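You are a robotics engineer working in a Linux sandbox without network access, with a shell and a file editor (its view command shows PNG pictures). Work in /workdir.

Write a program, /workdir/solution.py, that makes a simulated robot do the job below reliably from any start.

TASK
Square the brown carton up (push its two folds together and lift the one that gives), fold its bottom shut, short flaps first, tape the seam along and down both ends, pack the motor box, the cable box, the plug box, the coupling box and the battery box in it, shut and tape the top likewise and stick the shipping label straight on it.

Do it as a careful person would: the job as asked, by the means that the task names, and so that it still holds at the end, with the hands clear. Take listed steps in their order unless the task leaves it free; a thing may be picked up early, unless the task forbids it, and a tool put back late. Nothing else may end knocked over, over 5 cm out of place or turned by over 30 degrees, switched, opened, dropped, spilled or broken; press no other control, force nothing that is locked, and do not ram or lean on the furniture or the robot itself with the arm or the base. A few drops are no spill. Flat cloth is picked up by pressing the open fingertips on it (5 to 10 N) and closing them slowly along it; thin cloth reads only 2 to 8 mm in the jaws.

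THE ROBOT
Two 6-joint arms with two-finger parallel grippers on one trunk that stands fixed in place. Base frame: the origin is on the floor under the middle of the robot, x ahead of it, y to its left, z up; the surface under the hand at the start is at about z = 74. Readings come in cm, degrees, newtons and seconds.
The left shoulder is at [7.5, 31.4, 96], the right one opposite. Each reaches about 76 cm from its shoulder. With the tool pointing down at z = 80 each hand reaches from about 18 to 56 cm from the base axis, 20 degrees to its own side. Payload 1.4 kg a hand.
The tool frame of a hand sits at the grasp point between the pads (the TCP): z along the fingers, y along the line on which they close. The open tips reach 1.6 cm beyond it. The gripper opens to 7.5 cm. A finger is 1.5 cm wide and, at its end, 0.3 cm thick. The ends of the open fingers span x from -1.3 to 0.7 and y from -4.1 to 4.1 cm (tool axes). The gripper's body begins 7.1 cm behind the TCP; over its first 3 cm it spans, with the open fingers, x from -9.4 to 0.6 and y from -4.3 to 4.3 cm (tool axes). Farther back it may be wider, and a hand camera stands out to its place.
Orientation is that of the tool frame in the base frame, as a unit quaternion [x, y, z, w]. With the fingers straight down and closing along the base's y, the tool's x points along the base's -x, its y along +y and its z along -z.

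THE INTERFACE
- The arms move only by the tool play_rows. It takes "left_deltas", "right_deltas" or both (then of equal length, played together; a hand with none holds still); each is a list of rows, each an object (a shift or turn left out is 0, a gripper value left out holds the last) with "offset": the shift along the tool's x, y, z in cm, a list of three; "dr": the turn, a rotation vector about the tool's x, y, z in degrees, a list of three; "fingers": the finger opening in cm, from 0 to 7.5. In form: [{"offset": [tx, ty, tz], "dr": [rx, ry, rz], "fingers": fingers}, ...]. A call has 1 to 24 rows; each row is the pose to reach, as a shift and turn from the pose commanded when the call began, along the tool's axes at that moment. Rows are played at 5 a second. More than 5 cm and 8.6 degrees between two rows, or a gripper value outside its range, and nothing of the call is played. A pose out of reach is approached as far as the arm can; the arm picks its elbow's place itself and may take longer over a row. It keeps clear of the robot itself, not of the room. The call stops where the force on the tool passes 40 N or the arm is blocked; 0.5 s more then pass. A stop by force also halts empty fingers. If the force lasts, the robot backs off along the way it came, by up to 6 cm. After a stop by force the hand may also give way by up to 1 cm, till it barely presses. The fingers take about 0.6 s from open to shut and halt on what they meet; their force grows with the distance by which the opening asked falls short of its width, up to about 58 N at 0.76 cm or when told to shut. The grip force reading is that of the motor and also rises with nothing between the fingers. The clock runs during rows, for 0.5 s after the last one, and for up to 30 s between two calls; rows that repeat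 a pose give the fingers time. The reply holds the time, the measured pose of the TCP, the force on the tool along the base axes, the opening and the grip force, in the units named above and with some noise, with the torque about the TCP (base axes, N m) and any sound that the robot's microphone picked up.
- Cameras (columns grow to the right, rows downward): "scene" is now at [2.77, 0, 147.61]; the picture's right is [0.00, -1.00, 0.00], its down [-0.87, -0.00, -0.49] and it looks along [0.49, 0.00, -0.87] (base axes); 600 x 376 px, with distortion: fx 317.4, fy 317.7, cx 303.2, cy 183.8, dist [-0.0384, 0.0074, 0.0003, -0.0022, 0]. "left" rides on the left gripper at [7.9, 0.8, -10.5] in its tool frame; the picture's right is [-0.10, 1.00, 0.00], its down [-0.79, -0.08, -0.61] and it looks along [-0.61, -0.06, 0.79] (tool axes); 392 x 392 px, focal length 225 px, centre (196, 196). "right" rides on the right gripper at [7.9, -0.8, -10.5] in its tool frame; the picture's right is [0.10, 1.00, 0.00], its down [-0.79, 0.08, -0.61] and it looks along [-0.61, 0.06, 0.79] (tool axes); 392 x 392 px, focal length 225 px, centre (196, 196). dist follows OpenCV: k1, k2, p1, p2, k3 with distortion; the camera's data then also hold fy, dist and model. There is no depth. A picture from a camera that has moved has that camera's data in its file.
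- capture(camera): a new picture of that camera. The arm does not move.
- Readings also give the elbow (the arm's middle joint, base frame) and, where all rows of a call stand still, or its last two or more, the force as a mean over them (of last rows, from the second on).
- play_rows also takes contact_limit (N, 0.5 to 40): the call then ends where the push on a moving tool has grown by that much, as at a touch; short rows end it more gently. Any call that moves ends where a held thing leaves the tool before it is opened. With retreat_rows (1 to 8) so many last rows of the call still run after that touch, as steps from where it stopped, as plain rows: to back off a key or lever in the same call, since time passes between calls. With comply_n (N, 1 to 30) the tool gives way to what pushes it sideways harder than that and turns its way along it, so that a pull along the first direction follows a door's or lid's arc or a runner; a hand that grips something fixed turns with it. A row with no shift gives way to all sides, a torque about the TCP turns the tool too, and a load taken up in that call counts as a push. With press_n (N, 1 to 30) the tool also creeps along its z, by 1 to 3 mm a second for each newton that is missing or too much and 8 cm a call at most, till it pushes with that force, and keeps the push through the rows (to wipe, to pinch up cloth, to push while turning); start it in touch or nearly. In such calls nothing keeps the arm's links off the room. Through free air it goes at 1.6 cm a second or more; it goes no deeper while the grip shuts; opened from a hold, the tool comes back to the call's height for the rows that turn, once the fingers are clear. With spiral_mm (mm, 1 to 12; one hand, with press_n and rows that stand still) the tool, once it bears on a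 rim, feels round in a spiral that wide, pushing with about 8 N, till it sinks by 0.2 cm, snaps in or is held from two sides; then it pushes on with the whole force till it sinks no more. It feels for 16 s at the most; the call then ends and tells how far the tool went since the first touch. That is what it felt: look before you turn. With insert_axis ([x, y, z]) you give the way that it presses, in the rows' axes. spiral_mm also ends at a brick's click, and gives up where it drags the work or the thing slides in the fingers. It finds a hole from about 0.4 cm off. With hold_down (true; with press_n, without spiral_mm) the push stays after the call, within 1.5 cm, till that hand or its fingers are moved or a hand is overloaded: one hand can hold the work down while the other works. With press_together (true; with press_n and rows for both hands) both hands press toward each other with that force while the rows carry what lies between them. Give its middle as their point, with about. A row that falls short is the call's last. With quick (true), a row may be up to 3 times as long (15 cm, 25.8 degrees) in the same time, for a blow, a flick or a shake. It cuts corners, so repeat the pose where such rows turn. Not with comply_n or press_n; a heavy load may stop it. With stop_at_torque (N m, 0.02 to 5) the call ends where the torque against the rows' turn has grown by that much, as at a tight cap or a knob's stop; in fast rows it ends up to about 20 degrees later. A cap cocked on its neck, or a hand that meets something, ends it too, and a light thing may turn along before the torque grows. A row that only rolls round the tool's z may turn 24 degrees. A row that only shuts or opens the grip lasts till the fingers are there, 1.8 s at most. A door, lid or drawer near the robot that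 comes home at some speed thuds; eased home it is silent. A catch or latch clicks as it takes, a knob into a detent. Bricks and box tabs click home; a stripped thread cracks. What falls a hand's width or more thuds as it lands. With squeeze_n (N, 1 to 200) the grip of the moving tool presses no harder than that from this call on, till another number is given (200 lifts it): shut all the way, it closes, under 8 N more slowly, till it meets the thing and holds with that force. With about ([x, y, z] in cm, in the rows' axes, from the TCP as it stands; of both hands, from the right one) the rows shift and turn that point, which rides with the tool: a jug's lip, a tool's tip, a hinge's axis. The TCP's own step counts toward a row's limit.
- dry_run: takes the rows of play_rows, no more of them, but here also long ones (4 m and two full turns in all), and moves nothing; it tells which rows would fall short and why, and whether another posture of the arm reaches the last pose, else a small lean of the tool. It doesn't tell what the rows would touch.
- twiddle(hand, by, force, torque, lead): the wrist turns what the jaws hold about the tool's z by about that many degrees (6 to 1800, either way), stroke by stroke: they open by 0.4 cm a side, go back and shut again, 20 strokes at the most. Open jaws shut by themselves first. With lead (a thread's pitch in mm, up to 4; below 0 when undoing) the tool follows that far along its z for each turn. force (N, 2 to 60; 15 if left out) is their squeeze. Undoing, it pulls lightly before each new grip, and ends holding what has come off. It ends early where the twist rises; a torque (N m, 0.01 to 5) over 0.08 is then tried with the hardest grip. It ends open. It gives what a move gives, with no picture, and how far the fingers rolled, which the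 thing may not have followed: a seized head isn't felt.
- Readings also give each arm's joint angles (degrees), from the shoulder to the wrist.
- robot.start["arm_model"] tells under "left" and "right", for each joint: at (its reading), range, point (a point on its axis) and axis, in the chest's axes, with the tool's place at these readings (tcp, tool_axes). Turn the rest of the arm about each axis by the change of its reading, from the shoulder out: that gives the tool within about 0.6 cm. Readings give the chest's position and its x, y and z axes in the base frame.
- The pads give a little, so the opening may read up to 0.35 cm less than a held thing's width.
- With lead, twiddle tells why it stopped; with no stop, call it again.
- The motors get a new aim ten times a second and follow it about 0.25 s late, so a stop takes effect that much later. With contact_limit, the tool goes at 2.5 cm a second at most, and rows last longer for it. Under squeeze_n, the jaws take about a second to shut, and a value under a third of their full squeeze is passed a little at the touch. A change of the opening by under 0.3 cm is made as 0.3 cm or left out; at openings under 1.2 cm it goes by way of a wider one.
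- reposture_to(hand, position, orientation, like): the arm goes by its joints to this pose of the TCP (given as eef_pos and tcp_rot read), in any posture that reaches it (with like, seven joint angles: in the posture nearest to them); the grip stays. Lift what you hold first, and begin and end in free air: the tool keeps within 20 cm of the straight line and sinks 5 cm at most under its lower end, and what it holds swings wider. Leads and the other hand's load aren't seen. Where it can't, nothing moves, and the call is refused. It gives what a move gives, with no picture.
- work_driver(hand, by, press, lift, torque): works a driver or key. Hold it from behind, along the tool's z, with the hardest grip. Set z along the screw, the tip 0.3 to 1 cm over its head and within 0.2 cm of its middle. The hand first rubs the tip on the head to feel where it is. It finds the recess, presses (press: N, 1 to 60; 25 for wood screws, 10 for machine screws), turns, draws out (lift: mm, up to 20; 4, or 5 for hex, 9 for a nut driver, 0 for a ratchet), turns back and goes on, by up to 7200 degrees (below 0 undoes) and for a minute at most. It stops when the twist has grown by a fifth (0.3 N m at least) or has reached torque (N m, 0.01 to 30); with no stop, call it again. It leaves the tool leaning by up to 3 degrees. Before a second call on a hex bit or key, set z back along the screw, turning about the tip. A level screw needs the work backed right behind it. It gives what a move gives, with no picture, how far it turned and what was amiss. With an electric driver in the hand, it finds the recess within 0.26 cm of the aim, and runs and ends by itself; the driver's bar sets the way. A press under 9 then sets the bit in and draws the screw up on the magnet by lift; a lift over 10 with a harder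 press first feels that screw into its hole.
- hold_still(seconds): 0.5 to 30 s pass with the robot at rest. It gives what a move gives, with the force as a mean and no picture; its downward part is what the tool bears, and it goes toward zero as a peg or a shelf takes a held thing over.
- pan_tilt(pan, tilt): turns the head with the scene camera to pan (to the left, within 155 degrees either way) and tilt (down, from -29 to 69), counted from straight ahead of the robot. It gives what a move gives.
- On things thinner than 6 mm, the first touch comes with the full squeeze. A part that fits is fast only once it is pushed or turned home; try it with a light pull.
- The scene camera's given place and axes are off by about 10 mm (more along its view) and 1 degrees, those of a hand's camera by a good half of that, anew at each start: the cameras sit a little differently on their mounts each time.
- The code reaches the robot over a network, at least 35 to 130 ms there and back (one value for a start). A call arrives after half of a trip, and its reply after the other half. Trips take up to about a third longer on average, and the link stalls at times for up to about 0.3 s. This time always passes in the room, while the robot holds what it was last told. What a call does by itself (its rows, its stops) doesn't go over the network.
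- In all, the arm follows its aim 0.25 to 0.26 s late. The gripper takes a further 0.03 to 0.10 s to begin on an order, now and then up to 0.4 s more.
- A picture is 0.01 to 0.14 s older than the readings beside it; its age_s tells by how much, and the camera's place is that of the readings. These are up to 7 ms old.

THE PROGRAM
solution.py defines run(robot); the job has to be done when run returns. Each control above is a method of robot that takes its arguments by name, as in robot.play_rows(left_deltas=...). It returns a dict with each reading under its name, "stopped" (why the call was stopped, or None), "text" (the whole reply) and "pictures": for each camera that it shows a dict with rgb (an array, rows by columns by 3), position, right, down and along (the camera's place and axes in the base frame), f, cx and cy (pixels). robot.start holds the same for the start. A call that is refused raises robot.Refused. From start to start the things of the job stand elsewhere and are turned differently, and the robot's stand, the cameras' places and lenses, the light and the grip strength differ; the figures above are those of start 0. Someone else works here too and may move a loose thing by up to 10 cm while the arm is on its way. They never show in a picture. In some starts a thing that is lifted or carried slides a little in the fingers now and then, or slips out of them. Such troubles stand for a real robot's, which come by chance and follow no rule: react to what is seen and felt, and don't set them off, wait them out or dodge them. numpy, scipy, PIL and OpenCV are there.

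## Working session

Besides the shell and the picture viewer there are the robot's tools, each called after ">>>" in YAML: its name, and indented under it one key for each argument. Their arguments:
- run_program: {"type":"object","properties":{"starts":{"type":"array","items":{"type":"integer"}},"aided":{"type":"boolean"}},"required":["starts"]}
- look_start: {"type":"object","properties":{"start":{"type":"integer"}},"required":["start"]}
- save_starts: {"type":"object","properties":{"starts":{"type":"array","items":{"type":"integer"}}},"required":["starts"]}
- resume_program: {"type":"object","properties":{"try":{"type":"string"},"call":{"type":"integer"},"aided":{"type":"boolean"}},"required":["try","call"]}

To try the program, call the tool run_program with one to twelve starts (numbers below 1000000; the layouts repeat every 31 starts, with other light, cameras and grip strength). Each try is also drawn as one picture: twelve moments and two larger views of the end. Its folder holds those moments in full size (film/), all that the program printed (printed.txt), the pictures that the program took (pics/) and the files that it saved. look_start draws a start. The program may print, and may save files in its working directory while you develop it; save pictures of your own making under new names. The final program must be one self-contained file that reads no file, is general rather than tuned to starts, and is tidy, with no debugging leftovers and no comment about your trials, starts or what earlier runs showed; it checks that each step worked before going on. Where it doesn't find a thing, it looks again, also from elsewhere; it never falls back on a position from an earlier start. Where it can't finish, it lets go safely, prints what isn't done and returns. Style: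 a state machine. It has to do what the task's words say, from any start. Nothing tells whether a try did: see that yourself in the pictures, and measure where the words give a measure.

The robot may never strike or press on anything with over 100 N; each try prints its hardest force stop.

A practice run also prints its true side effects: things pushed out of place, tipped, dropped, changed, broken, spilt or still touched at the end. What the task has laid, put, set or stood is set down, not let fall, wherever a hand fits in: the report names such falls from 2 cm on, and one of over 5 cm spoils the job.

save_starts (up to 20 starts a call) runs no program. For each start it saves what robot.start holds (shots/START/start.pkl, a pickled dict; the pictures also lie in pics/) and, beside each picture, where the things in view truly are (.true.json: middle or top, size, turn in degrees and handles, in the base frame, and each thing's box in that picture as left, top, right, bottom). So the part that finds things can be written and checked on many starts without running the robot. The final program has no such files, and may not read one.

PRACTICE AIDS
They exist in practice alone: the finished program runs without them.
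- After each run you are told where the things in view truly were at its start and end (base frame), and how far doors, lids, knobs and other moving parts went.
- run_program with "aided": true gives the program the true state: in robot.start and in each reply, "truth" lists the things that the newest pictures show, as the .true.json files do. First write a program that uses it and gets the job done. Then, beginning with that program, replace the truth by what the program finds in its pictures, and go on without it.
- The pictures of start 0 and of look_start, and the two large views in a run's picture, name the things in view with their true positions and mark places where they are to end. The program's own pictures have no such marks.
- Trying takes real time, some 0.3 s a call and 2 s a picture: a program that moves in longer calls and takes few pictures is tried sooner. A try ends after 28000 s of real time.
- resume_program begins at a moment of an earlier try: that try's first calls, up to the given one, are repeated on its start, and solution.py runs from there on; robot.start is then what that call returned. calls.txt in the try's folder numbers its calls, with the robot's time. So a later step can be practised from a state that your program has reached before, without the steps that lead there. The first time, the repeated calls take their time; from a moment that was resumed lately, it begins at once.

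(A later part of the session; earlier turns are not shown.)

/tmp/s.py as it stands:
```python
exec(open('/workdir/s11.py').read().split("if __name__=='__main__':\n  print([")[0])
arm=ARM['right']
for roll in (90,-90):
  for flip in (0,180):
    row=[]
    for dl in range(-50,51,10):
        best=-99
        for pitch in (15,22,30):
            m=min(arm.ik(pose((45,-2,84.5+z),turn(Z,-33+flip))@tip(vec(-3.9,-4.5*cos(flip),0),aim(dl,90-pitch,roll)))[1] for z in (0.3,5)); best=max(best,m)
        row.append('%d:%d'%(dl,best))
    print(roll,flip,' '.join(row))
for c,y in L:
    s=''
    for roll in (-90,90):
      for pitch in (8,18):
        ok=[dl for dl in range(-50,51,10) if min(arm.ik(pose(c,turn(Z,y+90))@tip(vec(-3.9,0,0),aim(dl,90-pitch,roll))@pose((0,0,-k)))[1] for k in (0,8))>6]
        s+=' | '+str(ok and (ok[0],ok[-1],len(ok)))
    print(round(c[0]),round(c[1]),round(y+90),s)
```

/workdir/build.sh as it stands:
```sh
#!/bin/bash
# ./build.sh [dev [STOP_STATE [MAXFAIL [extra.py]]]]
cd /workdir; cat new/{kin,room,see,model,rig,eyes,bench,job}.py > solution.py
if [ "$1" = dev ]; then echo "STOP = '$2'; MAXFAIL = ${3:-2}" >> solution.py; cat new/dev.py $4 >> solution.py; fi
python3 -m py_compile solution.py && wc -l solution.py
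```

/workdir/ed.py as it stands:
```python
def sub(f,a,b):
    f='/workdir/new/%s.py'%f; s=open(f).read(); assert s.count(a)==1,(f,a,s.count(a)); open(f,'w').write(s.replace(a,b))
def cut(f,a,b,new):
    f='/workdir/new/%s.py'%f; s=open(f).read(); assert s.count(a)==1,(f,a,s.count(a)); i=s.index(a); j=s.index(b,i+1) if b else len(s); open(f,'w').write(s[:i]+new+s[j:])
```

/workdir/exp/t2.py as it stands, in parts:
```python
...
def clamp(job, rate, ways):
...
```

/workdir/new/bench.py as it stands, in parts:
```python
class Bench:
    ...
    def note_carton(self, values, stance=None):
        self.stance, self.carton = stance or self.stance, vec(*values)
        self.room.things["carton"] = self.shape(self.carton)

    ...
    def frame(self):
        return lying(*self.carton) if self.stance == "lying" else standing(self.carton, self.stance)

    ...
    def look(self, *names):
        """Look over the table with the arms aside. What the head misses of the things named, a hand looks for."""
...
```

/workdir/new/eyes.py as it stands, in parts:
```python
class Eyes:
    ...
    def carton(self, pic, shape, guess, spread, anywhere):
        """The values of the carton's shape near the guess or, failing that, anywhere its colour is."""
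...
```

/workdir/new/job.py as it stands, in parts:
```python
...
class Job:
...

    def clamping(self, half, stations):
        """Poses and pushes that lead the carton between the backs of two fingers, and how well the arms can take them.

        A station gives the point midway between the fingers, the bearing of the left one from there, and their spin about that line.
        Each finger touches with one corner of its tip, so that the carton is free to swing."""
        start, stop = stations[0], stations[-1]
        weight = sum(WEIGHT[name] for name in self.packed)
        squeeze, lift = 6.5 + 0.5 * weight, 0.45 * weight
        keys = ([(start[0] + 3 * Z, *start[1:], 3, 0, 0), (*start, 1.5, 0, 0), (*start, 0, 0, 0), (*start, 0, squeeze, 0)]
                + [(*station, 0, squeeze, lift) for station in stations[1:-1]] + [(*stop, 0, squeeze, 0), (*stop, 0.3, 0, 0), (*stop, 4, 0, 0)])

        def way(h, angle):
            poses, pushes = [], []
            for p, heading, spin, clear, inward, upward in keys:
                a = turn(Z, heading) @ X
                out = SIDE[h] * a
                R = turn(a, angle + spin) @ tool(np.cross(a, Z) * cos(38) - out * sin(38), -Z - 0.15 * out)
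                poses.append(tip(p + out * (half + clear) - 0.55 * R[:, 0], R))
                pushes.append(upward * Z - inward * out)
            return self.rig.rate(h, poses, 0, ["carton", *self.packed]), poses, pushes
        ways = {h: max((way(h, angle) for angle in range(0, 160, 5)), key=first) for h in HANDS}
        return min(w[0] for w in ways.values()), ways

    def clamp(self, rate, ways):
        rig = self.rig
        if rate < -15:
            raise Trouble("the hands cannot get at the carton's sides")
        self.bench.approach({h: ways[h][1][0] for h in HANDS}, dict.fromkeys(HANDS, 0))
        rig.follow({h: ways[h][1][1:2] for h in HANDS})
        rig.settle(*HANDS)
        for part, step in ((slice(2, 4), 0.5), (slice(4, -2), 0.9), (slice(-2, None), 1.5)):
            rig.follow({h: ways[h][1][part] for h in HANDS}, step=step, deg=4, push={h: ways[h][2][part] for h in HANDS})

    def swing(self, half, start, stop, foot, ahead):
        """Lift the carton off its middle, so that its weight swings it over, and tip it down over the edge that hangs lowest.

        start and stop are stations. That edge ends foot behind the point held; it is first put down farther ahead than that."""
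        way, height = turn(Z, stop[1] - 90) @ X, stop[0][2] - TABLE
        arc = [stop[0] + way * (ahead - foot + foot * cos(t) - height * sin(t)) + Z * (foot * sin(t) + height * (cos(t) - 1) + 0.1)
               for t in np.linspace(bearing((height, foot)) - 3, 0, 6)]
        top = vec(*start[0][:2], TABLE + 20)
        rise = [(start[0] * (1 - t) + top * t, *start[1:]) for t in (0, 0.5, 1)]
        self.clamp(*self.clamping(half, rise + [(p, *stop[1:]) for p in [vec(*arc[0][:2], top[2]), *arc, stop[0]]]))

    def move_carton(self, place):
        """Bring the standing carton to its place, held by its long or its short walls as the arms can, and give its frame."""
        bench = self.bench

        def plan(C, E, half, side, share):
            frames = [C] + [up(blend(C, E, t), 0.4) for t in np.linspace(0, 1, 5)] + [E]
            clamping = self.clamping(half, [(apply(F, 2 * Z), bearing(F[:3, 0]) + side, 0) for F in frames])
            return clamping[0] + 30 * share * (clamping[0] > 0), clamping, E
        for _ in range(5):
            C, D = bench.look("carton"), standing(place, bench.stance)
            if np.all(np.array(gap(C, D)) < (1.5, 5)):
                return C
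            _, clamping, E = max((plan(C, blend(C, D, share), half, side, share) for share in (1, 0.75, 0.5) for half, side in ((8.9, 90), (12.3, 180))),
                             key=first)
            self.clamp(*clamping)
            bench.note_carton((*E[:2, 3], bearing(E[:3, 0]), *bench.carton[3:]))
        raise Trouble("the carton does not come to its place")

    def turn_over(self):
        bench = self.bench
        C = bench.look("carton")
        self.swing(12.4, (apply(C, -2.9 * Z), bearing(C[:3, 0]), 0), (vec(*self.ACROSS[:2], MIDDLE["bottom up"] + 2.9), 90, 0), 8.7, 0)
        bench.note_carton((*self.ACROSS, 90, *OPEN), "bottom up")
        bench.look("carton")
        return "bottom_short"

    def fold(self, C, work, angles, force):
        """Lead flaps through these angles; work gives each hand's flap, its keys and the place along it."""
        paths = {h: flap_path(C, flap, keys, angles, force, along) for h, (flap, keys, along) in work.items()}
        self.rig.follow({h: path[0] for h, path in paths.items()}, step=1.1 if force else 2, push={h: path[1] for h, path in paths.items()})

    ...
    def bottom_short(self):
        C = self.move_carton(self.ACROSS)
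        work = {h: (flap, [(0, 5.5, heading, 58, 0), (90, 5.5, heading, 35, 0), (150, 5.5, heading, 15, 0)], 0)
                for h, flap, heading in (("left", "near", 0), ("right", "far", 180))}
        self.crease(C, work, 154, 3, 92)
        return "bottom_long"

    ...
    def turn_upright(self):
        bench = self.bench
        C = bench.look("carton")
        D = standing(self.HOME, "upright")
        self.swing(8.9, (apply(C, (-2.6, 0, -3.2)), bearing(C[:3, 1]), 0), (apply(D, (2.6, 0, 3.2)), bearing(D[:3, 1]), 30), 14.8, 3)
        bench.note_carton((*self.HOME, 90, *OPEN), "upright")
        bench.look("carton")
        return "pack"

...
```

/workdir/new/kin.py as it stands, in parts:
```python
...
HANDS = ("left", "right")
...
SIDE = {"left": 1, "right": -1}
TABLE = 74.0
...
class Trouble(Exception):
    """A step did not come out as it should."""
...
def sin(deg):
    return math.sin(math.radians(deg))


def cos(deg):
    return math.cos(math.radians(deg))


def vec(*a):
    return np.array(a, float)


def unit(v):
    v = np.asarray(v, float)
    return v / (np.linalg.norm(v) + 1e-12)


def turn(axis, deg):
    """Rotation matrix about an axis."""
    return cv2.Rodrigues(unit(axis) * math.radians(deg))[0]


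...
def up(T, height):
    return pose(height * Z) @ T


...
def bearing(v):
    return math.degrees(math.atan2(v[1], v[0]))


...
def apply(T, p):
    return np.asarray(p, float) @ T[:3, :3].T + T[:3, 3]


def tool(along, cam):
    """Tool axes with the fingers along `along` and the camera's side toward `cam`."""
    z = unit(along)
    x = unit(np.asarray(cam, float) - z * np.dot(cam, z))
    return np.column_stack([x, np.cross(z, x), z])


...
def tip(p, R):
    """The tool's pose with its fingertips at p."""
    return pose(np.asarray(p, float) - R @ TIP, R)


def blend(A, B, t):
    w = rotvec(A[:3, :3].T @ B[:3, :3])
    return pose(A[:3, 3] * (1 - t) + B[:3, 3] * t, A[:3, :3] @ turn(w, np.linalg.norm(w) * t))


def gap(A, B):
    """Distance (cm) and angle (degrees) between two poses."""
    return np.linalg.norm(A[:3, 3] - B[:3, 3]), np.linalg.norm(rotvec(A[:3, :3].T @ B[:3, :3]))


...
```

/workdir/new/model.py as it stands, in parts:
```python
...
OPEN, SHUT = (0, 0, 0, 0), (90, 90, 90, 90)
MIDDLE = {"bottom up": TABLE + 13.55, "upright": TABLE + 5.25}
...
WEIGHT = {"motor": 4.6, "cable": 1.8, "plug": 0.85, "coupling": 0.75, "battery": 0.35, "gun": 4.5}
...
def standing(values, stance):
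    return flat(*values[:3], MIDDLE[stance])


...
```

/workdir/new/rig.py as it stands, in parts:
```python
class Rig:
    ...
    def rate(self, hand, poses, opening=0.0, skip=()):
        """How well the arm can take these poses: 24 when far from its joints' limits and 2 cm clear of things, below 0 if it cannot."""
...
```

>>> run_program:
  starts: [31,32,33,35]
  aided: true

```text
start 31: the program ran to its end; ended at 437 s after 259 calls; force stops 0; side effects: none; picture: runs/080_start31/film.png
truly, at the start (base frame, cm): brown carton middle [35.4, 5.1, 74.2], turned -76.0 degrees; motor box middle [27.3, 29.6, 76.1], turned 139.0 degrees; brown carton inside top [31.1, 4.0, 82.8], turned -76.0 degrees; cable box middle [40.1, 25.1, 75.8], turned -92.0 degrees; plug box middle [61.6, 6.8, 75.6], turned 144.0 degrees; coupling box middle [52.8, 30.6, 76.0], turned -119.0 degrees; battery box middle [55.6, 18.6, 75.3], turned 78.0 degrees; brown carton back bottom flap middle [30.5, -13.7, 75.2], turned to 0.0 degrees (shut 90.0, open 0.0); brown carton back wall middle [39.6, -11.4, 75.2], turned to 178.0 degrees (shut 90.0, open 0.0); brown carton left wall middle [34.5, 8.5, 74.9], turned to 2.0 degrees (shut 90.0, open 0.0); brown carton left top flap middle [43.3, 10.7, 74.9], turned to 0.0 degrees (shut 90.0, open 0.0); brown carton front bottom flap middle [26.3, 2.8, 74.2], turned to 0.0 degrees (shut 90.0, open 0.0); brown carton left bottom flap middle [25.8, 6.3, 74.9], turned to 0.0 degrees (shut 90.0, open 0.0); brown carton front top flap middle [44.5, 7.4, 74.2], turned to 0.0 degrees (shut 90.0, open 0.0); brown carton back top flap middle [48.7, -9.0, 75.2], turned to 0.0 degrees (shut 90.0, open 0.0); red tape gun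 middle [50.1, -42.4, 76.9], turned 32.0 degrees
truly, at the end (base frame, cm): brown carton middle [35.6, 0.0, 87.6], turned -33.0 degrees; motor box middle [31.1, 39.3, 76.1], turned -159.0 degrees; brown carton inside top [40.3, 7.3, 92.1], turned -33.0 degrees; cable box middle [47.1, 46.2, 75.8], turned 171.0 degrees; plug box middle [44.3, 35.8, 75.6], turned -171.0 degrees; coupling box middle [52.8, 30.6, 76.0], turned -119.0 degrees; battery box middle [59.2, 37.5, 75.3], turned 99.0 degrees; shipping label middle [74.9, -43.0, 81.5], turned -65.0 degrees; red tape gun middle [39.1, -39.3, 76.9], turned 44.0 degrees; brown carton left bottom flap middle [33.5, 9.9, 96.6], turned to 1.5 degrees (shut 90.0, open 0.0); brown carton left wall middle [33.5, 10.0, 87.6], turned to 54.0 degrees (shut 90.0, open 0.0); brown carton left top flap middle [33.5, 10.0, 78.7], turned to -0.0 degrees (shut 90.0, open 0.0)
truly, parts that move: brown carton back bottom flap turns from 90 (shut) to 0 (open) degrees: 0 at the start, -6 to 0.1 on the way, -0.4 at the end; brown carton back wall turns from 90 (shut) to 0 (open) degrees: 178 at the start, 45 to 178 on the way, 126 at the end; brown carton left wall turns from 90 (shut) to 0 (open) degrees: 2 at the start, 2 to 135 on the way, 54 at the end; brown carton left top flap turns from 90 (shut) to 0 (open) degrees: 0 at the start, 0 to 0 on the way, -0 at the end; brown carton front bottom flap turns from 90 (shut) to 0 (open) degrees: 0 at the start, -4.1 to 0.3 on the way, -1.3 at the end; brown carton left bottom flap turns from 90 (shut) to 0 (open) degrees: 0 at the start, 0 to 4.4 on the way, 1.5 at the end; brown carton front top flap turns from 90 (shut) to 0 (open) degrees: 0 at the start, -0.2 to 0.2 on the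 way, 0.2 at the end; brown carton back top flap turns from 90 (shut) to 0 (open) degrees: 0 at the start, 0 to 2.8 on the way, 2.3 at the end
1/2 survey; 60/103 stage_gun; 83/134 clear; 99/160 clear; 123/193 clear; 148/226 clear; 171/261 clear; 174/265 square; 192/301 turn_over; 208/330 bottom_short; Could not fold the bottom's short flaps: the near flap does not give.
226/370 bottom_short; Could not fold the bottom's short flaps: the carton is no longer where it was.
247/414 bottom_short; Could not fold the bottom's short flaps: the carton is no longer where it was.
259/436 bottom_short;

start 32: the program ran to its end; ended at 652 s after 365 calls; force stops 0; side effects: none; picture: runs/080_start32/film.png
truly, at the start (base frame, cm): brown carton middle [32.0, 8.1, 74.2], turned -65.0 degrees; motor box middle [36.8, 47.3, 76.1], turned 42.0 degrees; brown carton inside top [28.0, 6.2, 82.8], turned -65.0 degrees; cable box middle [59.9, 19.9, 75.8], turned 18.0 degrees; plug box middle [49.3, 43.7, 75.6], turned 51.0 degrees; coupling box middle [38.1, 34.2, 76.0], turned -124.0 degrees; battery box middle [47.3, 25.8, 75.3], turned -122.0 degrees; shipping label middle [64.1, -33.0, 81.5], turned -90.0 degrees; brown carton front bottom flap middle [23.5, 4.1, 74.2], turned to 0.0 degrees (shut 90.0, open 0.0); brown carton left bottom flap middle [22.4, 7.5, 74.9], turned to 0.0 degrees (shut 90.0, open 0.0); brown carton back bottom flap middle [30.7, -11.3, 75.2], turned to 0.0 degrees (shut 90.0, open 0.0); brown carton left wall middle [30.5, 11.3, 74.9], turned to 2.0 degrees (shut 90.0, open 0.0); brown carton back wall middle [39.2, -7.3, 75.2], turned to 178.0 degrees (shut 90.0, open 0.0); brown carton left top flap middle [38.7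, 15.1, 74.9], turned to 0.0 degrees (shut 90.0, open 0.0); brown carton front top flap middle [40.5, 12.1, 74.2], turned to 0.0 degrees (shut 90.0, open 0.0); brown carton back top flap middle [47.7, -3.3, 75.2], turned to 0.0 degrees (shut 90.0, open 0.0)
truly, at the end (base frame, cm): brown carton middle [38.6, -7.0, 79.2], turned 144.0 degrees; motor box middle [43.3, 6.4, 76.8], turned -39.0 degrees; brown carton inside top [43.7, 0.1, 74.8], turned 144.0 degrees; cable box middle [37.3, -0.1, 76.5], turned -34.0 degrees; plug box middle [52.0, 0.2, 76.3], turned -37.0 degrees; coupling box middle [58.0, 32.6, 76.0], turned -87.0 degrees; battery box middle [47.3, 25.8, 75.3], turned -122.0 degrees; shipping label middle [64.1, -33.0, 81.5], turned -90.0 degrees; red tape gun middle [37.2, -37.0, 76.9], turned 45.0 degrees; brown carton right top flap middle [33.4, 7.4, 88.2], turned to -1.5 degrees (shut 90.0, open 0.0)
truly, parts that move: brown carton front bottom flap turns from 90 (shut) to 0 (open) degrees: 0 at the start, -1.5 to 90.4 on the way, 90.1 at the end; brown carton left bottom flap turns from 90 (shut) to 0 (open) degrees: 0 at the start, 0 to 160.8 on the way, 89.8 at the end; brown carton back bottom flap turns from 90 (shut) to 0 (open) degrees: 0 at the start, -1.4 to 90.3 on the way, 90.1 at the end; brown carton left wall turns from 90 (shut) to 0 (open) degrees: 2 at the start, 2 to 135 on the way, 87.7 at the end; brown carton back wall turns from 90 (shut) to 0 (open) degrees: 178 at the start, 45 to 178 on the way, 92.3 at the end; brown carton left top flap turns from 90 (shut) to 0 (open) degrees: 0 at the start, 0 to 0 on the way, 0 at the end; brown carton front top flap turns from 90 (shut) to 0 (open) degrees: 0 at the start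, -0.2 to 1.3 on the way, -0.2 at the end; brown carton back top flap turns from 90 (shut) to 0 (open) degrees: 0 at the start, 0 to 1.5 on the way, 0.8 at the end
1/1 survey; 59/100 stage_gun; 76/126 clear; 95/154 clear; 118/190 clear; 121/194 square; 136/230 turn_over; 148/255 bottom_short; 158/277 bottom_long; 191/347 tape_bottom; 247/465 turn_upright; 266/505 pack; 292/545 pack; 318/587 pack;    !! call 343 short {'left': (array([ 41.,  52.,   0.,  83.,   9., 110.,  -8.]), array([51.3, -0.7, 78.3]))}
Could not pack the boxes: a move was cut short (left hand out of reach, approached as far as the arm can: row 1 (row 1: the arm can't take that pose from this posture; short by 0.0 cm and 3.0 degrees)).
351/640 pack; Could not pack the boxes: the plug box cannot be got at.
359/647 pack; Could not pack the boxes: the plug box cannot be got at.
365/652 pack;

start 33: the program ran to its end; ended at 470 s after 256 calls; force stops 0; side effects: none; picture: runs/080_start33/film.png
truly, at the start (base frame, cm): brown carton middle [39.1, -0.8, 74.2], turned -94.0 degrees; motor box middle [37.0, 40.0, 76.1], turned 100.0 degrees; brown carton inside top [34.6, -0.5, 82.8], turned -94.0 degrees; cable box middle [37.5, 25.2, 75.8], turned 104.0 degrees; plug box middle [65.6, 19.0, 75.6], turned -58.0 degrees; coupling box middle [60.8, 7.0, 76.0], turned -154.0 degrees; battery box middle [61.8, 29.9, 75.3], turned 89.0 degrees; shipping label middle [64.5, -38.0, 81.5], turned -90.0 degrees; brown carton front bottom flap middle [29.7, -0.1, 74.2], turned to 0.0 degrees (shut 90.0, open 0.0); brown carton left bottom flap middle [30.4, 3.3, 74.9], turned to 0.0 degrees (shut 90.0, open 0.0); brown carton back bottom flap middle [28.6, -17.1, 75.2],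 turned to 0.0 degrees (shut 90.0, open 0.0); brown carton left wall middle [39.3, 2.7, 74.9], turned to 2.0 degrees (shut 90.0, open 0.0); brown carton back wall middle [38.0, -17.7, 75.2], turned to 178.0 degrees (shut 90.0, open 0.0); brown carton front top flap middle [48.5, -1.4, 74.2], turned to 0.0 degrees (shut 90.0, open 0.0); brown carton left top flap middle [48.3, 2.1, 74.9], turned to 0.0 degrees (shut 90.0, open 0.0); brown carton back top flap middle [47.3, -18.3, 75.2], turned to 0.0 degrees (shut 90.0, open 0.0)
truly, at the end (base frame, cm): brown carton middle [34.6, -1.9, 87.6], turned -40.0 degrees; motor box middle [37.0, 40.0, 76.1], turned 100.0 degrees; brown carton inside top [40.1, 4.8, 92.1], turned -40.0 degrees; cable box middle [28.7, 27.0, 75.8], turned -38.0 degrees; plug box middle [49.7, 53.6, 75.6], turned 28.0 degrees; coupling box middle [47.7, 42.9, 76.0], turned 107.0 degrees; battery box middle [58.6, 34.1, 75.3], turned 95.0 degrees; shipping label middle [64.5, -38.0, 81.5], turned -90.0 degrees; red tape gun middle [42.3, -54.6, 76.9], turned 35.0 degrees
truly, parts that move: brown carton front bottom flap turns from 90 (shut) to 0 (open) degrees: 0 at the start, -6.9 to 0.2 on the way, -0.1 at the end; brown carton left bottom flap turns from 90 (shut) to 0 (open) degrees: 0 at the start, 0 to 7.1 on the way, 1.2 at the end; brown carton back bottom flap turns from 90 (shut) to 0 (open) degrees: 0 at the start, -6.5 to 0.1 on the way, 0 at the end; brown carton left wall turns from 90 (shut) to 0 (open) degrees: 2 at the start, 2 to 135 on the way, 40.8 at the end; brown carton back wall turns from 90 (shut) to 0 (open) degrees: 178 at the start, 45 to 178 on the way, 139.2 at the end; brown carton front top flap turns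 from 90 (shut) to 0 (open) degrees: 0 at the start, -2.4 to 0.1 on the way, -2.4 at the end; brown carton left top flap turns from 90 (shut) to 0 (open) degrees: 0 at the start, 0 to 0 on the way, -0 at the end; brown carton back top flap turns from 90 (shut) to 0 (open) degrees: 0 at the start, 0 to 0.7 on the way, 0.7 at the end
1/2 survey; 60/110 stage_gun; 79/139 clear; 96/166 clear; 119/200 clear; 141/238 clear; 153/263 clear; 169/290 clear; 172/295 square; 189/332 turn_over; 205/362 bottom_short; Could not fold the bottom's short flaps: the near flap does not give.
219/394 bottom_short; Could not fold the bottom's short flaps: the hands cannot get at the carton's sides.
256/470 bottom_short;

start 35: the program ran to its end; ended at 976 s after 563 calls; force stops 0; side effects: none; picture: runs/080_start35/film.png
truly, at the start (base frame, cm): motor box middle [52.5, 30.9, 76.1], turned -37.0 degrees; brown carton inside top [44.6, -3.7, 82.8], turned -104.0 degrees; cable box middle [71.6, 4.0, 75.8], turned 166.0 degrees; plug box middle [71.5, 19.3, 75.6], turned -166.0 degrees; coupling box middle [43.9, 15.3, 76.0], turned -162.0 degrees; battery box middle [60.0, 20.5, 75.3], turned -16.0 degrees; brown carton back bottom flap middle [35.5, -18.9, 75.2], turned to 0.0 degrees (shut 90.0, open 0.0); brown carton front bottom flap middle [39.8, -2.4, 74.2], turned to 0.0 degrees (shut 90.0, open 0.0); brown carton back wall middle [44.6, -21.2, 75.2], turned to 178.0 degrees (shut 90.0, open 0.0); brown carton left bottom flap middle [41.0, 0.9, 74.9], turned to 0.0 degrees (shut 90.0, open 0.0); brown carton left wall middle [49.7, -1.4, 74.9], turned to 2.0 degrees (shut 90.0, open 0.0); brown carton back top flap middle [53.7, -23.6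, 75.2], turned to 0.0 degrees (shut 90.0, open 0.0); brown carton front top flap middle [58.0, -7.1, 74.2], turned to 0.0 degrees (shut 90.0, open 0.0); brown carton left top flap middle [58.5, -3.6, 74.9], turned to 0.0 degrees (shut 90.0, open 0.0)
truly, at the end (base frame, cm): brown carton middle [37.8, -7.2, 79.2], turned 144.0 degrees; motor box middle [43.2, 5.7, 76.9], turned -42.0 degrees; plug box middle [51.5, 0.0, 76.3], turned 143.0 degrees; battery box middle [46.3, -8.4, 76.0], turned -124.0 degrees; shipping label middle [78.3, -35.9, 81.5], turned -92.0 degrees; red tape gun middle [41.7, -52.0, 76.9], turned 35.0 degrees
truly, parts that move: brown carton back bottom flap turns from 90 (shut) to 0 (open) degrees: 0 at the start, 0 to 90.4 on the way, 90 at the end; brown carton front bottom flap turns from 90 (shut) to 0 (open) degrees: 0 at the start, 0 to 90.4 on the way, 90 at the end; brown carton back wall turns from 90 (shut) to 0 (open) degrees: 178 at the start, 45 to 178 on the way, 92.3 at the end; brown carton left bottom flap turns from 90 (shut) to 0 (open) degrees: 0 at the start, 0 to 160.2 on the way, 89.7 at the end; brown carton left wall turns from 90 (shut) to 0 (open) degrees: 2 at the start, 2 to 135 on the way, 87.7 at the end; brown carton back top flap turns from 90 (shut) to 0 (open) degrees: 0 at the start, -0.1 to 1.4 on the way, 0 at the end; brown carton front top flap turns from 90 (shut) to 0 (open) degrees: 0 at the start, -0.5 to 90.3 on the way, 51.1 at the end; brown carton left top flap turns from 90 (shut) to 0 (open) degrees: 0 at the start, -11.1 to 130.1 on the way, 88.9 at the end
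1/2 survey; 59/98 stage_gun; 81/129 clear; 103/160 clear; 126/194 clear; 151/232 clear; Could not make room for the carton: the left hand cannot reach [76.  2. 77.].
170/263 clear; 186/291 clear; 206/318 clear; 228/351 clear; 231/356 square; 249/394 turn_over; 261/421 bottom_short; 271/444 bottom_long; 310/520 tape_bottom; 368/643 turn_upright; 386/682 pack; 415/723 pack; 445/771 pack; 473/816 pack; 501/858 pack; 529/902 top_short; 542/930 top_long;    !! call 556 stopped: stopped in row 3 (right hand): the arm was blocked (hand on something outside); the commanded pose is now the measured one
Could not fold the top's long flaps: a move was cut short (stopped in row 3 (right hand): the arm was blocked (hand on something outside); the commanded pose is now the measured one).
563/976 top_long;
```

```bash
cd /workdir && cat lg.sh; ./lg.sh 080_start31 "square" | cut -c1-200 | head -40; echo; ./lg.sh 080_start33 "square" | cut -c1-200 | head -30; echo;  ./lg.sh 080_start32 "square" | cut -c1-200 | head -14
```

```text
#!/bin/bash
# lg.sh RUN [from-pattern]
grep -v "^   [0-9]*s \(moto\|cabl\|plug\|coup\|batt\|labe\|gun\)" runs/$1*/log.txt | sed -n "/${2:-.}/,\$p" | cut -c1-${3:-190}
[174 t=265] square cpu20
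   175s carton [36  6 15  2]  q0.99
   191s carton [37  5 15 84] e[ 0.8  0.7 -0. ] 1 tilt0 th85  q0.75
[192 t=301] turn_over cpu22
   193s carton [37  5 15 84] e[ 0.7  0.8 -0. ] 1 tilt0 th85  q0.75
   207s carton [ 42   0 -86 101  -3   0   2   1] e[ 1.   0.9 -0. ] 1 tilt0 th78  q0.54
[208 t=330] bottom_short cpu24
   209s carton [ 42   0 -85 102  -3   1   2   0] e[ 1.   0.7 -0. ] 1 tilt0 th78  q0.57
Could not fold the bottom's short flaps: the near flap does not give.
[226 t=370] bottom_short cpu29
   227s carton UNSEEN q0.18
   230H carton UNSEEN q0.39
   234H carton UNSEEN q0.30
   237H carton [ 41   1 -57 101  -3   1   2   0] e[-2.2 -2.3 -0.1] -24 tilt0 th54  q0.62
   241s carton UNSEEN q0.29
Could not fold the bottom's short flaps: the carton is no longer where it was.
[247 t=414] bottom_short cpu35
   248s carton UNSEEN q0.39
   251H carton [ 41   0 -57 102   0   1  -1   0] e[-2.4 -2.8 -0.1] -24 tilt0 th54  q0.71
   253s carton UNSEEN q0.36
Could not fold the bottom's short flaps: the carton is no longer where it was.
[259 t=436] bottom_short cpu39

[172 t=295] square cpu23
   173s carton [40 -1 -4  2] e[ 0.6 -0.3 -0. ] -0 tilt0 th2  q0.99
   188s carton [40  2 -4 86] e[ 0.8 -0.4  0. ] -0 tilt0 th86  q0.81
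[189 t=332] turn_over cpu25
   190s carton [40  2 -4 86] e[ 0.8 -0.4  0. ] -0 tilt0 th86  q0.81
   204s carton [ 42   0 -88  98   0   0   2   2] e[ 0.9 -0.2 -0. ] -0 tilt0 th81  q0.54
[205 t=362] bottom_short cpu27
   206s carton [ 42   0 -88  99   0   0   2   1] e[ 0.9 -0.4 -0. ] -0 tilt0 th81  q0.59
Could not fold the bottom's short flaps: the near flap does not give.
[219 t=394] bottom_short cpu29
   220s carton UNSEEN q0.27
   223H carton UNSEEN q0.11
   226H carton UNSEEN q0.31
   229H carton UNSEEN q0.00
   233H carton UNSEEN q0.25
   236H carton UNSEEN q0.00
   239H carton UNSEEN q0.00
   242H carton UNSEEN q0.11
   246H carton UNSEEN q0.38
   249H carton [  37   -3 -179   99    0    2    2    1] e[-5.8 -1.  -0.1] 40 tilt0 th41  q0.47
Could not fold the bottom's short flaps: the hands cannot get at the carton's sides.
[256 t=470] bottom_short cpu40

[121 t=194] square cpu17
   122s carton [31  8 26  2] e[-0.9  0.4 -0. ] 1 tilt0 th2  q0.99
   135s carton [36 -1 23 88] e[-0.8  0.5  0. ] 1 tilt0 th87  q0.80
[136 t=230] turn_over cpu19
   137s carton [36 -1 23 88] e[-0.8  0.5  0. ] 1 tilt0 th87  q0.81
   147s carton [ 42   0 -90  96  -2   2   3   2] e[-0.6  0.6 -0. ] 1 tilt0 th84  q0.69
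[148 t=255] bottom_short cpu21
   149s carton [ 42   0 -89  97  -1   3   3   1] e[-0.5  0.4 -0. ] 1 tilt0 th84  q0.70
[158 t=277] bottom_long cpu22
   160s carton [ 42   0 -89  93   1  92   2  92]  q0.82
   170s carton [ 43   0 -46  93   1  93   0  85]  q0.80
   181s carton [ 43   0 -32  93   1  94  -1  86]  q0.80
[191 t=347] tape_bottom cpu27
   193s carton [ 43   0 -32  93  53  94  52  86]  q0.79
```

View /workdir/runs/080_start31/film.png

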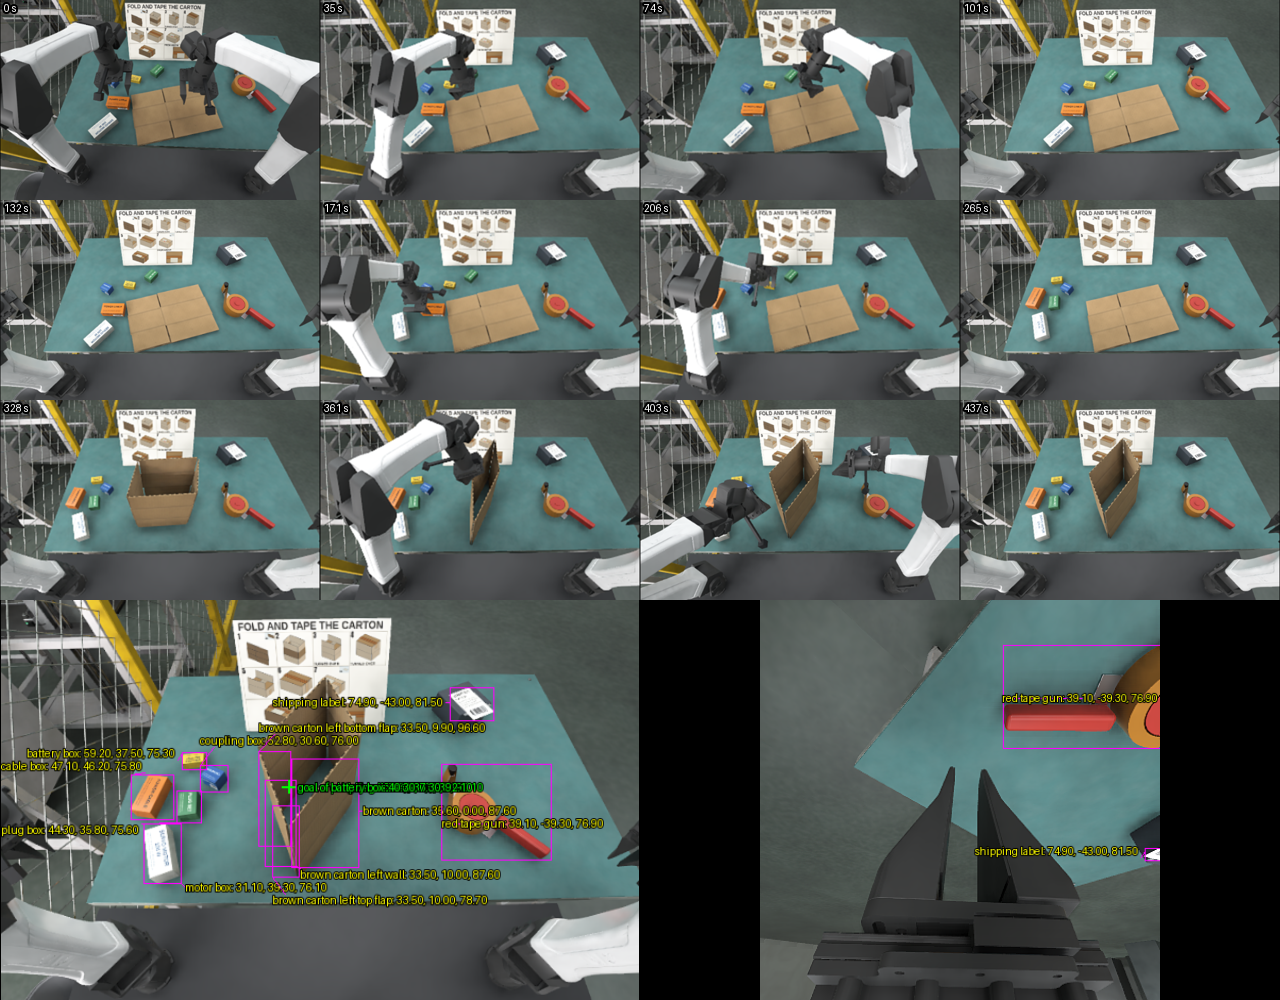

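```bash
cd /workdir && grep -h -A3 "turn_over" runs/07[4-9]*/log.txt runs/080_start35/log.txt | grep "carton" | cut -c1-120; cat exp/t2.py; sed -n 1,75p new/kin.py
```

```text
   143s carton [39  2  1 85]  q0.79
   250s carton [48  0 -4 82] e[ 1.1  1.3 -0. ] 1 tilt1 th90  q0.70
   260s carton [ 42   0 -90  92   0   2   1  -1] e[ 1.1  0.4 -0. ] 1 tilt0 th88  q0.60

_clamp = Job.clamp
def clamp(job, rate, ways):
    _f = Rig.follow
    def follow(g, paths, **k):
        n = len(paths['left'])
        for a, b in ([(0, 3), (3, 4), (4, n - 1), (n - 1, n)] if n > 9 else [(0, n)]):
            kk = dict(k)
            if 'push' in kk: kk['push'] = {h: p[a:b] for h, p in kk['push'].items()}
            _f(g, {h: p[a:b] for h, p in paths.items()}, **kk)
            job.eyes.capture('scene')
            F, th = true_carton(g.robot.truth)
            s = 'th%.0f ' % th
            if F is not None:
                s += ' '.join('%s' % apply(inv(F), apply(g.now[h], TIP + 0.55 * X)) for h in HANDS) + ' C%s z%s' % (F[:3, 3], (F[:3, 2] * 57.3).round())
            print('  ', g.robot.n, s, *[g.lag(h) for h in HANDS], *[vec(*g.robot.last[h + '_force']).round() for h in HANDS])
    Rig.follow = follow
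    print('   clamp rate %.0f' % rate)
    try: _clamp(job, rate, ways)
    finally: Rig.follow = _f
Job.clamp = clamp
"""Makes up a carton, packs five boxes in it, tapes it shut and labels it.

Lengths are in cm, angles in degrees and forces in N; poses are 4 x 4 matrices in the base frame.
Job is the state machine. It moves the arms through Rig and finds things through Eyes."""
import collections
import contextlib
import itertools
import math

import cv2
import numpy as np
from scipy.spatial.transform import Rotation as Rot

X, Y, Z = np.eye(3)
NONE = np.zeros(3)
HANDS = ("left", "right")
OTHER = {"left": "right", "right": "left"}
SIDE = {"left": 1, "right": -1}
TABLE = 74.0
TIP = np.array([-0.3, 0, 1.6])


class Trouble(Exception):
    """A step did not come out as it should."""


def first(entry):
    return entry[0]


def sin(deg):
    return math.sin(math.radians(deg))


def cos(deg):
    return math.cos(math.radians(deg))


def vec(*a):
    return np.array(a, float)


def unit(v):
    v = np.asarray(v, float)
    return v / (np.linalg.norm(v) + 1e-12)


def turn(axis, deg):
    """Rotation matrix about an axis."""
    return cv2.Rodrigues(unit(axis) * math.radians(deg))[0]


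def rotvec(R):
    """Rotation vector of a matrix, in degrees."""
    return Rot.from_matrix(R).as_rotvec(degrees=True)


def pose(p, R=np.eye(3)):
    T = np.eye(4)
    T[:3, :3], T[:3, 3] = R, p
    return T


def flat(x, y, yaw, z=TABLE):
    return pose((x, y, z), turn(Z, yaw))


def nudge(x):
    """A shift and a rotation vector as a pose."""
    return pose(x[:3], cv2.Rodrigues(np.radians(x[3:6]))[0])


def up(T, height):
    return pose(height * Z) @ T
```

```bash
cd /workdir && python3 - <<'E'
from ed import *
cut('job','    def clamping(self','    def clamp(self','''    def clamping(self, half, stations):
        """Poses and pushes that lead the carton between the backs of two fingers, and how well the arms can take them.

        A station gives the point midway between the fingers, the direction of the left one from there, and their spin about that line.
        Each finger touches with one corner of its tip, so that the carton is free to swing."""
        start, stop = stations[0], stations[-1]
        weight = sum(WEIGHT[name] for name in self.packed)
        squeeze, lift = 6.5 + 0.5 * weight, 0.45 * weight
        keys = ([(start[0] + 3 * Z, *start[1:], 3, 0, 0), (*start, 1.5, 0, 0), (*start, 0, 0, 0), (*start, 0, squeeze, 0)]
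                + [(*station, 0, squeeze, lift) for station in stations[1:-1]] + [(*stop, 0, squeeze, 0), (*stop, 0.3, 0, 0), (*stop, 4, 0, 0)])

        def way(h, angle):
            poses, pushes = [], []
            for p, line, spin, clear, inward, upward in keys:
                out, level = SIDE[h] * unit(line), SIDE[h] * unit(line * (1, 1, 0))
                R = turn(SIDE[h] * level, angle + spin) @ tool(SIDE[h] * np.cross(level, Z) * cos(38) - level * sin(38), -Z - 0.15 * level)
                poses.append(tip(p + out * (half + clear) - 0.55 * R[:, 0], R))
                pushes.append(upward * Z - inward * out)
            return self.rig.rate(h, poses, 0, ["carton", *self.packed]), poses, pushes
        ways = {h: max((way(h, angle) for angle in range(0, 160, 5)), key=first) for h in HANDS}
        return min(w[0] for w in ways.values()), ways

''')
cut('job','    def swing(self','    def fold(self','''    def swing(self, half, start, stop, foot, ahead):
        """Lift the carton off its middle, so that its weight swings it over, and tip it down over the edge that hangs lowest.

        start and stop are stations. That edge ends foot behind the point held; it is first put down farther ahead than that."""
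        way, height = unit(np.cross(stop[1], Z)), stop[0][2] - TABLE
        arc = [stop[0] + way * (ahead - foot + foot * cos(t) - height * sin(t)) + Z * (foot * sin(t) + height * (cos(t) - 1) + 0.1)
               for t in np.linspace(bearing((height, foot)) - 3, 0, 6)]
        top = vec(*start[0][:2], TABLE + 20)
        rise = [(start[0] * (1 - t) + top * t, start[1] * (1, 1, 1 - t), start[2]) for t in (0, 0.5, 1)]
        self.clamp(*self.clamping(half, rise + [(p, *stop[1:]) for p in [vec(*arc[0][:2], top[2]), *arc, stop[0]]]))

    def move_carton(self, place, corner=None):
        """Bring the standing carton to its place, held by its long or its short walls as the arms can, and give its frame.

        Held toward two of its corners, it is squeezed toward the corner angle given."""
        bench = self.bench

        def plan(C, E, half, line, share):
            frames = [C] + [up(blend(C, E, t), 0.4) for t in np.linspace(0, 1, 5)] + [E]
            clamping = self.clamping(half, [(apply(F, 2 * Z), F[:3, :3] @ line, 0) for F in frames])
            return clamping[0] + 30 * share * (clamping[0] > 0), clamping, E
        for _ in range(5):
            C, D = bench.look("carton"), standing(place, bench.stance)
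            skew = bench.carton[3] - corner if corner else 0
            if np.all(np.abs([*gap(C, D), skew]) < (1.5, 5, 7)):
                return C
            holds = (8.9, vec(skew / 50, 1, 0)), (12.3, vec(-1, -skew / 100, 0))
            _, clamping, E = max((plan(C, blend(C, D, share), *hold, share) for share in (1, 0.75, 0.5) for hold in holds), key=first)
            self.clamp(*clamping)
            bench.note_carton((*E[:2, 3], bearing(E[:3, 0]), bench.carton[3] - skew, *bench.carton[4:]))
        raise Trouble("the carton does not come to its place")

    def turn_over(self):
        """The fingers hold the carton a little toward its sharp corners, which keeps it from folding up again."""
        bench = self.bench
        C = bench.look("carton")
        skew = (96 - bench.carton[3]) / 120
        self.swing(12.4, (apply(C, -2.9 * Z), C[:3, :3] @ vec(1, -skew, 0), 0),
                   (vec(*self.ACROSS[:2], MIDDLE["bottom up"] + 2.9), vec(-skew, 1, 0), 0), 8.7, 0)
        bench.note_carton((*self.ACROSS, 90, *OPEN), "bottom up")
        bench.look("carton")
        return "bottom_short"

''')
sub('job','''        C = self.move_carton(self.ACROSS)
''','''        C = self.move_carton(self.ACROSS, 87)
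''')
sub('job','''(apply(C, (-2.6, 0, -3.2)), bearing(C[:3, 1]), 0), (apply(D, (2.6, 0, 3.2)), bearing(D[:3, 1]), 30)''','''(apply(C, (-2.6, 0, -3.2)), C[:3, 1], 0), (apply(D, (2.6, 0, 3.2)), D[:3, 1], 30)''')
E
./build.sh dev bottom_long 1 exp/t2.py; ./lg.sh 080_start32 "turn_upright" | cut -c1-200 | head -70; grep -n "plug" runs/080_start32/log.txt | tail -8
```

```text
1915 solution.py
[247 t=465] turn_upright cpu34
   250s carton [ 44  -1 -30  93  90  91  95  90]  q0.81
   265s carton [ 43   1 -35  88   2   3   2   1]  q0.80
[266 t=505] pack cpu36
   267s carton [ 43   1 -35  88   3   3   2   1]  q0.80
   269H moto(35 48 43)e(-1.5 0.2 0.1 1) q0.96
   280 held motor [-0.1  0.  -0.2] [ 0.  -0.7  0. ] q0.81
[292 t=545] pack cpu38
   294s carton [ 43   1 -35  88   3   3   2   1]  q0.80
   296H cabl(27 56 52)e(-1.4 0.3 -0.1 1) q0.97
   308 held cable [-0.2  0.  -0.4] [-0.6 -1.2  0.3] q0.77
[318 t=587] pack cpu40
   320s carton [ 43   1 -35  88   3   3   2   0]  q0.84
   323H plug(48 45 51)e(-1.2 0.8 -0.4 0) q0.96
   336 held plug [ 0.1  0.1 -0.7] [-0.8 -0.3 -0.2] q0.57
   !! call 343 short {'left': (array([ 41.,  52.,   0.,  83.,   9., 110.,  -8.]), array([51.3, -0.7, 78.3]))}
Could not pack the boxes: a move was cut short (left hand out of reach, approached as far as the arm can: row 1 (row 1: the arm can't take that pose from this posture; short by 0.0 cm and 3.
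[351 t=640] pack cpu42
   352s carton [ 43   1 -35  88   3   3   2   0]  q0.84
   353s carton [ 43   1 -35  88   3   3   2   0]  q0.84
Could not pack the boxes: the plug box cannot be got at.
[359 t=647] pack cpu44
   360s carton [ 43   1 -35  88   3   3   2   0]  q0.84
Could not pack the boxes: the plug box cannot be got at.
[365 t=652] pack cpu44
7:   58s plug(47 44 53)e(-1.9 -0.1 -0.0 2) q0.81
62:   323H plug(48 45 51)e(-1.2 0.8 -0.4 0) q0.96
63:   336 held plug [ 0.1  0.1 -0.7] [-0.8 -0.3 -0.2] q0.57
69:   353s plug(52 1 147)e(-0.2 0.9 -0.7 4) q0.60
70:Could not pack the boxes: the plug box cannot be got at.
73:Could not pack the boxes: the plug box cannot be got at.
```

>>> resume_program:
  try: "080_start31"
  call: 192
  aided: true

```text
start 31: the program ran to its end; ended at 409 s after 65 calls; force stops 0; side effects: none; picture: runs/081_start31/film.png
truly, at the start (base frame, cm): brown carton middle [35.4, 5.1, 74.2], turned -76.0 degrees; motor box middle [27.3, 29.6, 76.1], turned 139.0 degrees; brown carton inside top [31.1, 4.0, 82.8], turned -76.0 degrees; cable box middle [40.1, 25.1, 75.8], turned -92.0 degrees; plug box middle [61.6, 6.8, 75.6], turned 144.0 degrees; coupling box middle [52.8, 30.6, 76.0], turned -119.0 degrees; battery box middle [55.6, 18.6, 75.3], turned 78.0 degrees; brown carton back bottom flap middle [30.5, -13.7, 75.2], turned to 0.0 degrees (shut 90.0, open 0.0); brown carton back wall middle [39.6, -11.4, 75.2], turned to 178.0 degrees (shut 90.0, open 0.0); brown carton left wall middle [34.5, 8.5, 74.9], turned to 2.0 degrees (shut 90.0, open 0.0); brown carton left top flap middle [43.3, 10.7, 74.9], turned to 0.0 degrees (shut 90.0, open 0.0); brown carton front bottom flap middle [26.3,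 2.8, 74.2], turned to 0.0 degrees (shut 90.0, open 0.0); brown carton left bottom flap middle [25.8, 6.3, 74.9], turned to 0.0 degrees (shut 90.0, open 0.0); brown carton front top flap middle [44.5, 7.4, 74.2], turned to 0.0 degrees (shut 90.0, open 0.0); brown carton back top flap middle [48.7, -9.0, 75.2], turned to 0.0 degrees (shut 90.0, open 0.0); red tape gun middle [50.1, -42.4, 76.9], turned 32.0 degrees
truly, at the end (base frame, cm): brown carton middle [36.9, 1.7, 74.2], turned -79.0 degrees; motor box middle [31.1, 39.3, 76.1], turned -159.0 degrees; cable box middle [47.1, 46.2, 75.8], turned 171.0 degrees; plug box middle [44.3, 35.8, 75.6], turned -171.0 degrees; coupling box middle [52.8, 30.6, 76.0], turned -119.0 degrees; battery box middle [59.2, 37.5, 75.3], turned 99.0 degrees; shipping label middle [74.9, -43.0, 81.5], turned -65.0 degrees; red tape gun middle [39.1, -39.3, 76.9], turned 44.0 degrees; brown carton right bottom flap middle [31.1, -15.4, 82.0], turned to -0.0 degrees (shut 90.0, open 0.0); brown carton left wall middle [35.3, 10.2, 82.2], turned to 65.2 degrees (shut 90.0, open 0.0); brown carton left bottom flap middle [26.5, 8.5, 82.2], turned to -0.0 degrees (shut 90.0, open 0.0); brown carton back bottom flap middle [29.1, -7.0, 90.0], turned to 0.1 degrees (shut 90.0, open 0.0)
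truly, parts that move: brown carton back bottom flap turns from 90 (shut) to 0 (open) degrees: 0 at the start, 0 to 0.1 on the way, 0.1 at the end; brown carton back wall turns from 90 (shut) to 0 (open) degrees: 178 at the start, 45 to 178 on the way, 114.8 at the end; brown carton left wall turns from 90 (shut) to 0 (open) degrees: 2 at the start, 2 to 135 on the way, 65.2 at the end; brown carton left top flap turns from 90 (shut) to 0 (open) degrees: 0 at the start, 0 to 0 on the way, -0 at the end; brown carton front bottom flap turns from 90 (shut) to 0 (open) degrees: 0 at the start, 0 to 0.3 on the way, 0.1 at the end; brown carton left bottom flap turns from 90 (shut) to 0 (open) degrees: 0 at the start, 0 to 0 on the way, -0 at the end; brown carton front top flap turns from 90 (shut) to 0 (open) degrees: 0 at the start, 0 to 0.1 on the way, 0 at the end; brown carton back top flap turns from 90 (shut) to 0 (open) degrees: 0 at the start, 0 to 0.1 on the way, 0.1 at the end
193/302 turn_over; 245/389 bottom_short; Could not fold the bottom's short flaps: the hands cannot get at the carton's sides.
257/409 bottom_short;
```

```bash
cd /workdir && ./lg.sh 081
```

```text
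[193 t=302] turn_over cpu1
   194s carton [37  5 15 84] e[0.8 0.7 0. ] 1 tilt0 th85  q0.75
   clamp rate 24
   200 th85 [14.3 -1.2 -2.4] [-13.4   1.2  -1.8] C[36.4  3.3 82.9] z[56. 14.  0.] [-0.2  0.   0.2] [-0.2 -0.  -0.2] [1. 1. 4.] [ 2. -2.  3.]
   205 th105 [12.4 -1.6 -2.3] [-11.8   1.4  -1.5] C[36.5  3.5 82.8] z[56. 13. -0.] [ 0.3 -0.  -0.1] [-0.   0.3 -0.1] [-6.  8.  1.] [ 2. -7.  3.]
   207 th87 [ 9.  12.7 -2.3] [-11.8  12.1  -5.1] C[37.   1.3 82.9] z[56. 11. -0.] [-0.  -2.   1.6] [-1.2  1.8  0.9] [-5.  1. -2.] [3. 3. 1.]
   209 th87 [ 8.9 11.3 -2.4] [-12.   10.7  -5. ] C[37.   1.3 82.9] z[56. 11. -0.] [-0.1 -2.1  1.5] [-1.1  1.6  0.9] [0. 2. 3.] [1. 0. 3.]
   211 th80 [9.3 9.1 5.4] [-11.1   9.    2.6] C[37.2  0.3 82.8] z[56. 11. -0.] [-0.  -1.9  1.4] [-1.3  2.3  1.2] [-8. -0. -2.] [-6.  1.  1.]
   213 th78 [9.7 9.  5.4] [-10.7   8.9   2.6] C[37.3 -0.  82.7] z[56. 11.  0.] [-0.  -1.9  1.3] [-1.4  2.3  1.1] [-7. -0.  0.] [-5.  0. -0.]
   215 th65 [17.   8.5  6.2] [-15.5   8.1   3.2] C[37.6 -1.8 82.1] z[56. 11. -0.] [ 0.1 -0.2  0.1] [ 0.1 -0.1 -0.2] [ 8. -1. -1.] [-2.  2. -3.]
   217s carton UNSEEN q0.43
   220H carton UNSEEN q0.32
   224H carton UNSEEN q0.28
   228H carton UNSEEN q0.42
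   231H carton UNSEEN q0.10
   234H carton UNSEEN q0.15
   237H carton UNSEEN q0.00
   240H carton UNSEEN q0.06
   244H carton [  37    6 -166   90    1    0    0    8] e[-0.7  7.4  5.4] -87 tilt0 th65  q0.53
[245 t=389] bottom_short cpu11
   248s carton UNSEEN q0.28
   251H carton [  36    5 -168   91   -7    0    0   23] e[-1.8  7.1  5.4] -88 tilt0 th65  q0.51
   clamp rate -163
Could not fold the bottom's short flaps: the hands cannot get at the carton's sides.
[257 t=409] bottom_short cpu14
```

```bash
cd /workdir && python3 - <<'E'
from ed import *
sub('job','skew = (96 - bench.carton[3]) / 120','skew = 0.0')
E
./build.sh dev bottom_long 1 exp/t2.py
```

```text
1915 solution.py
```

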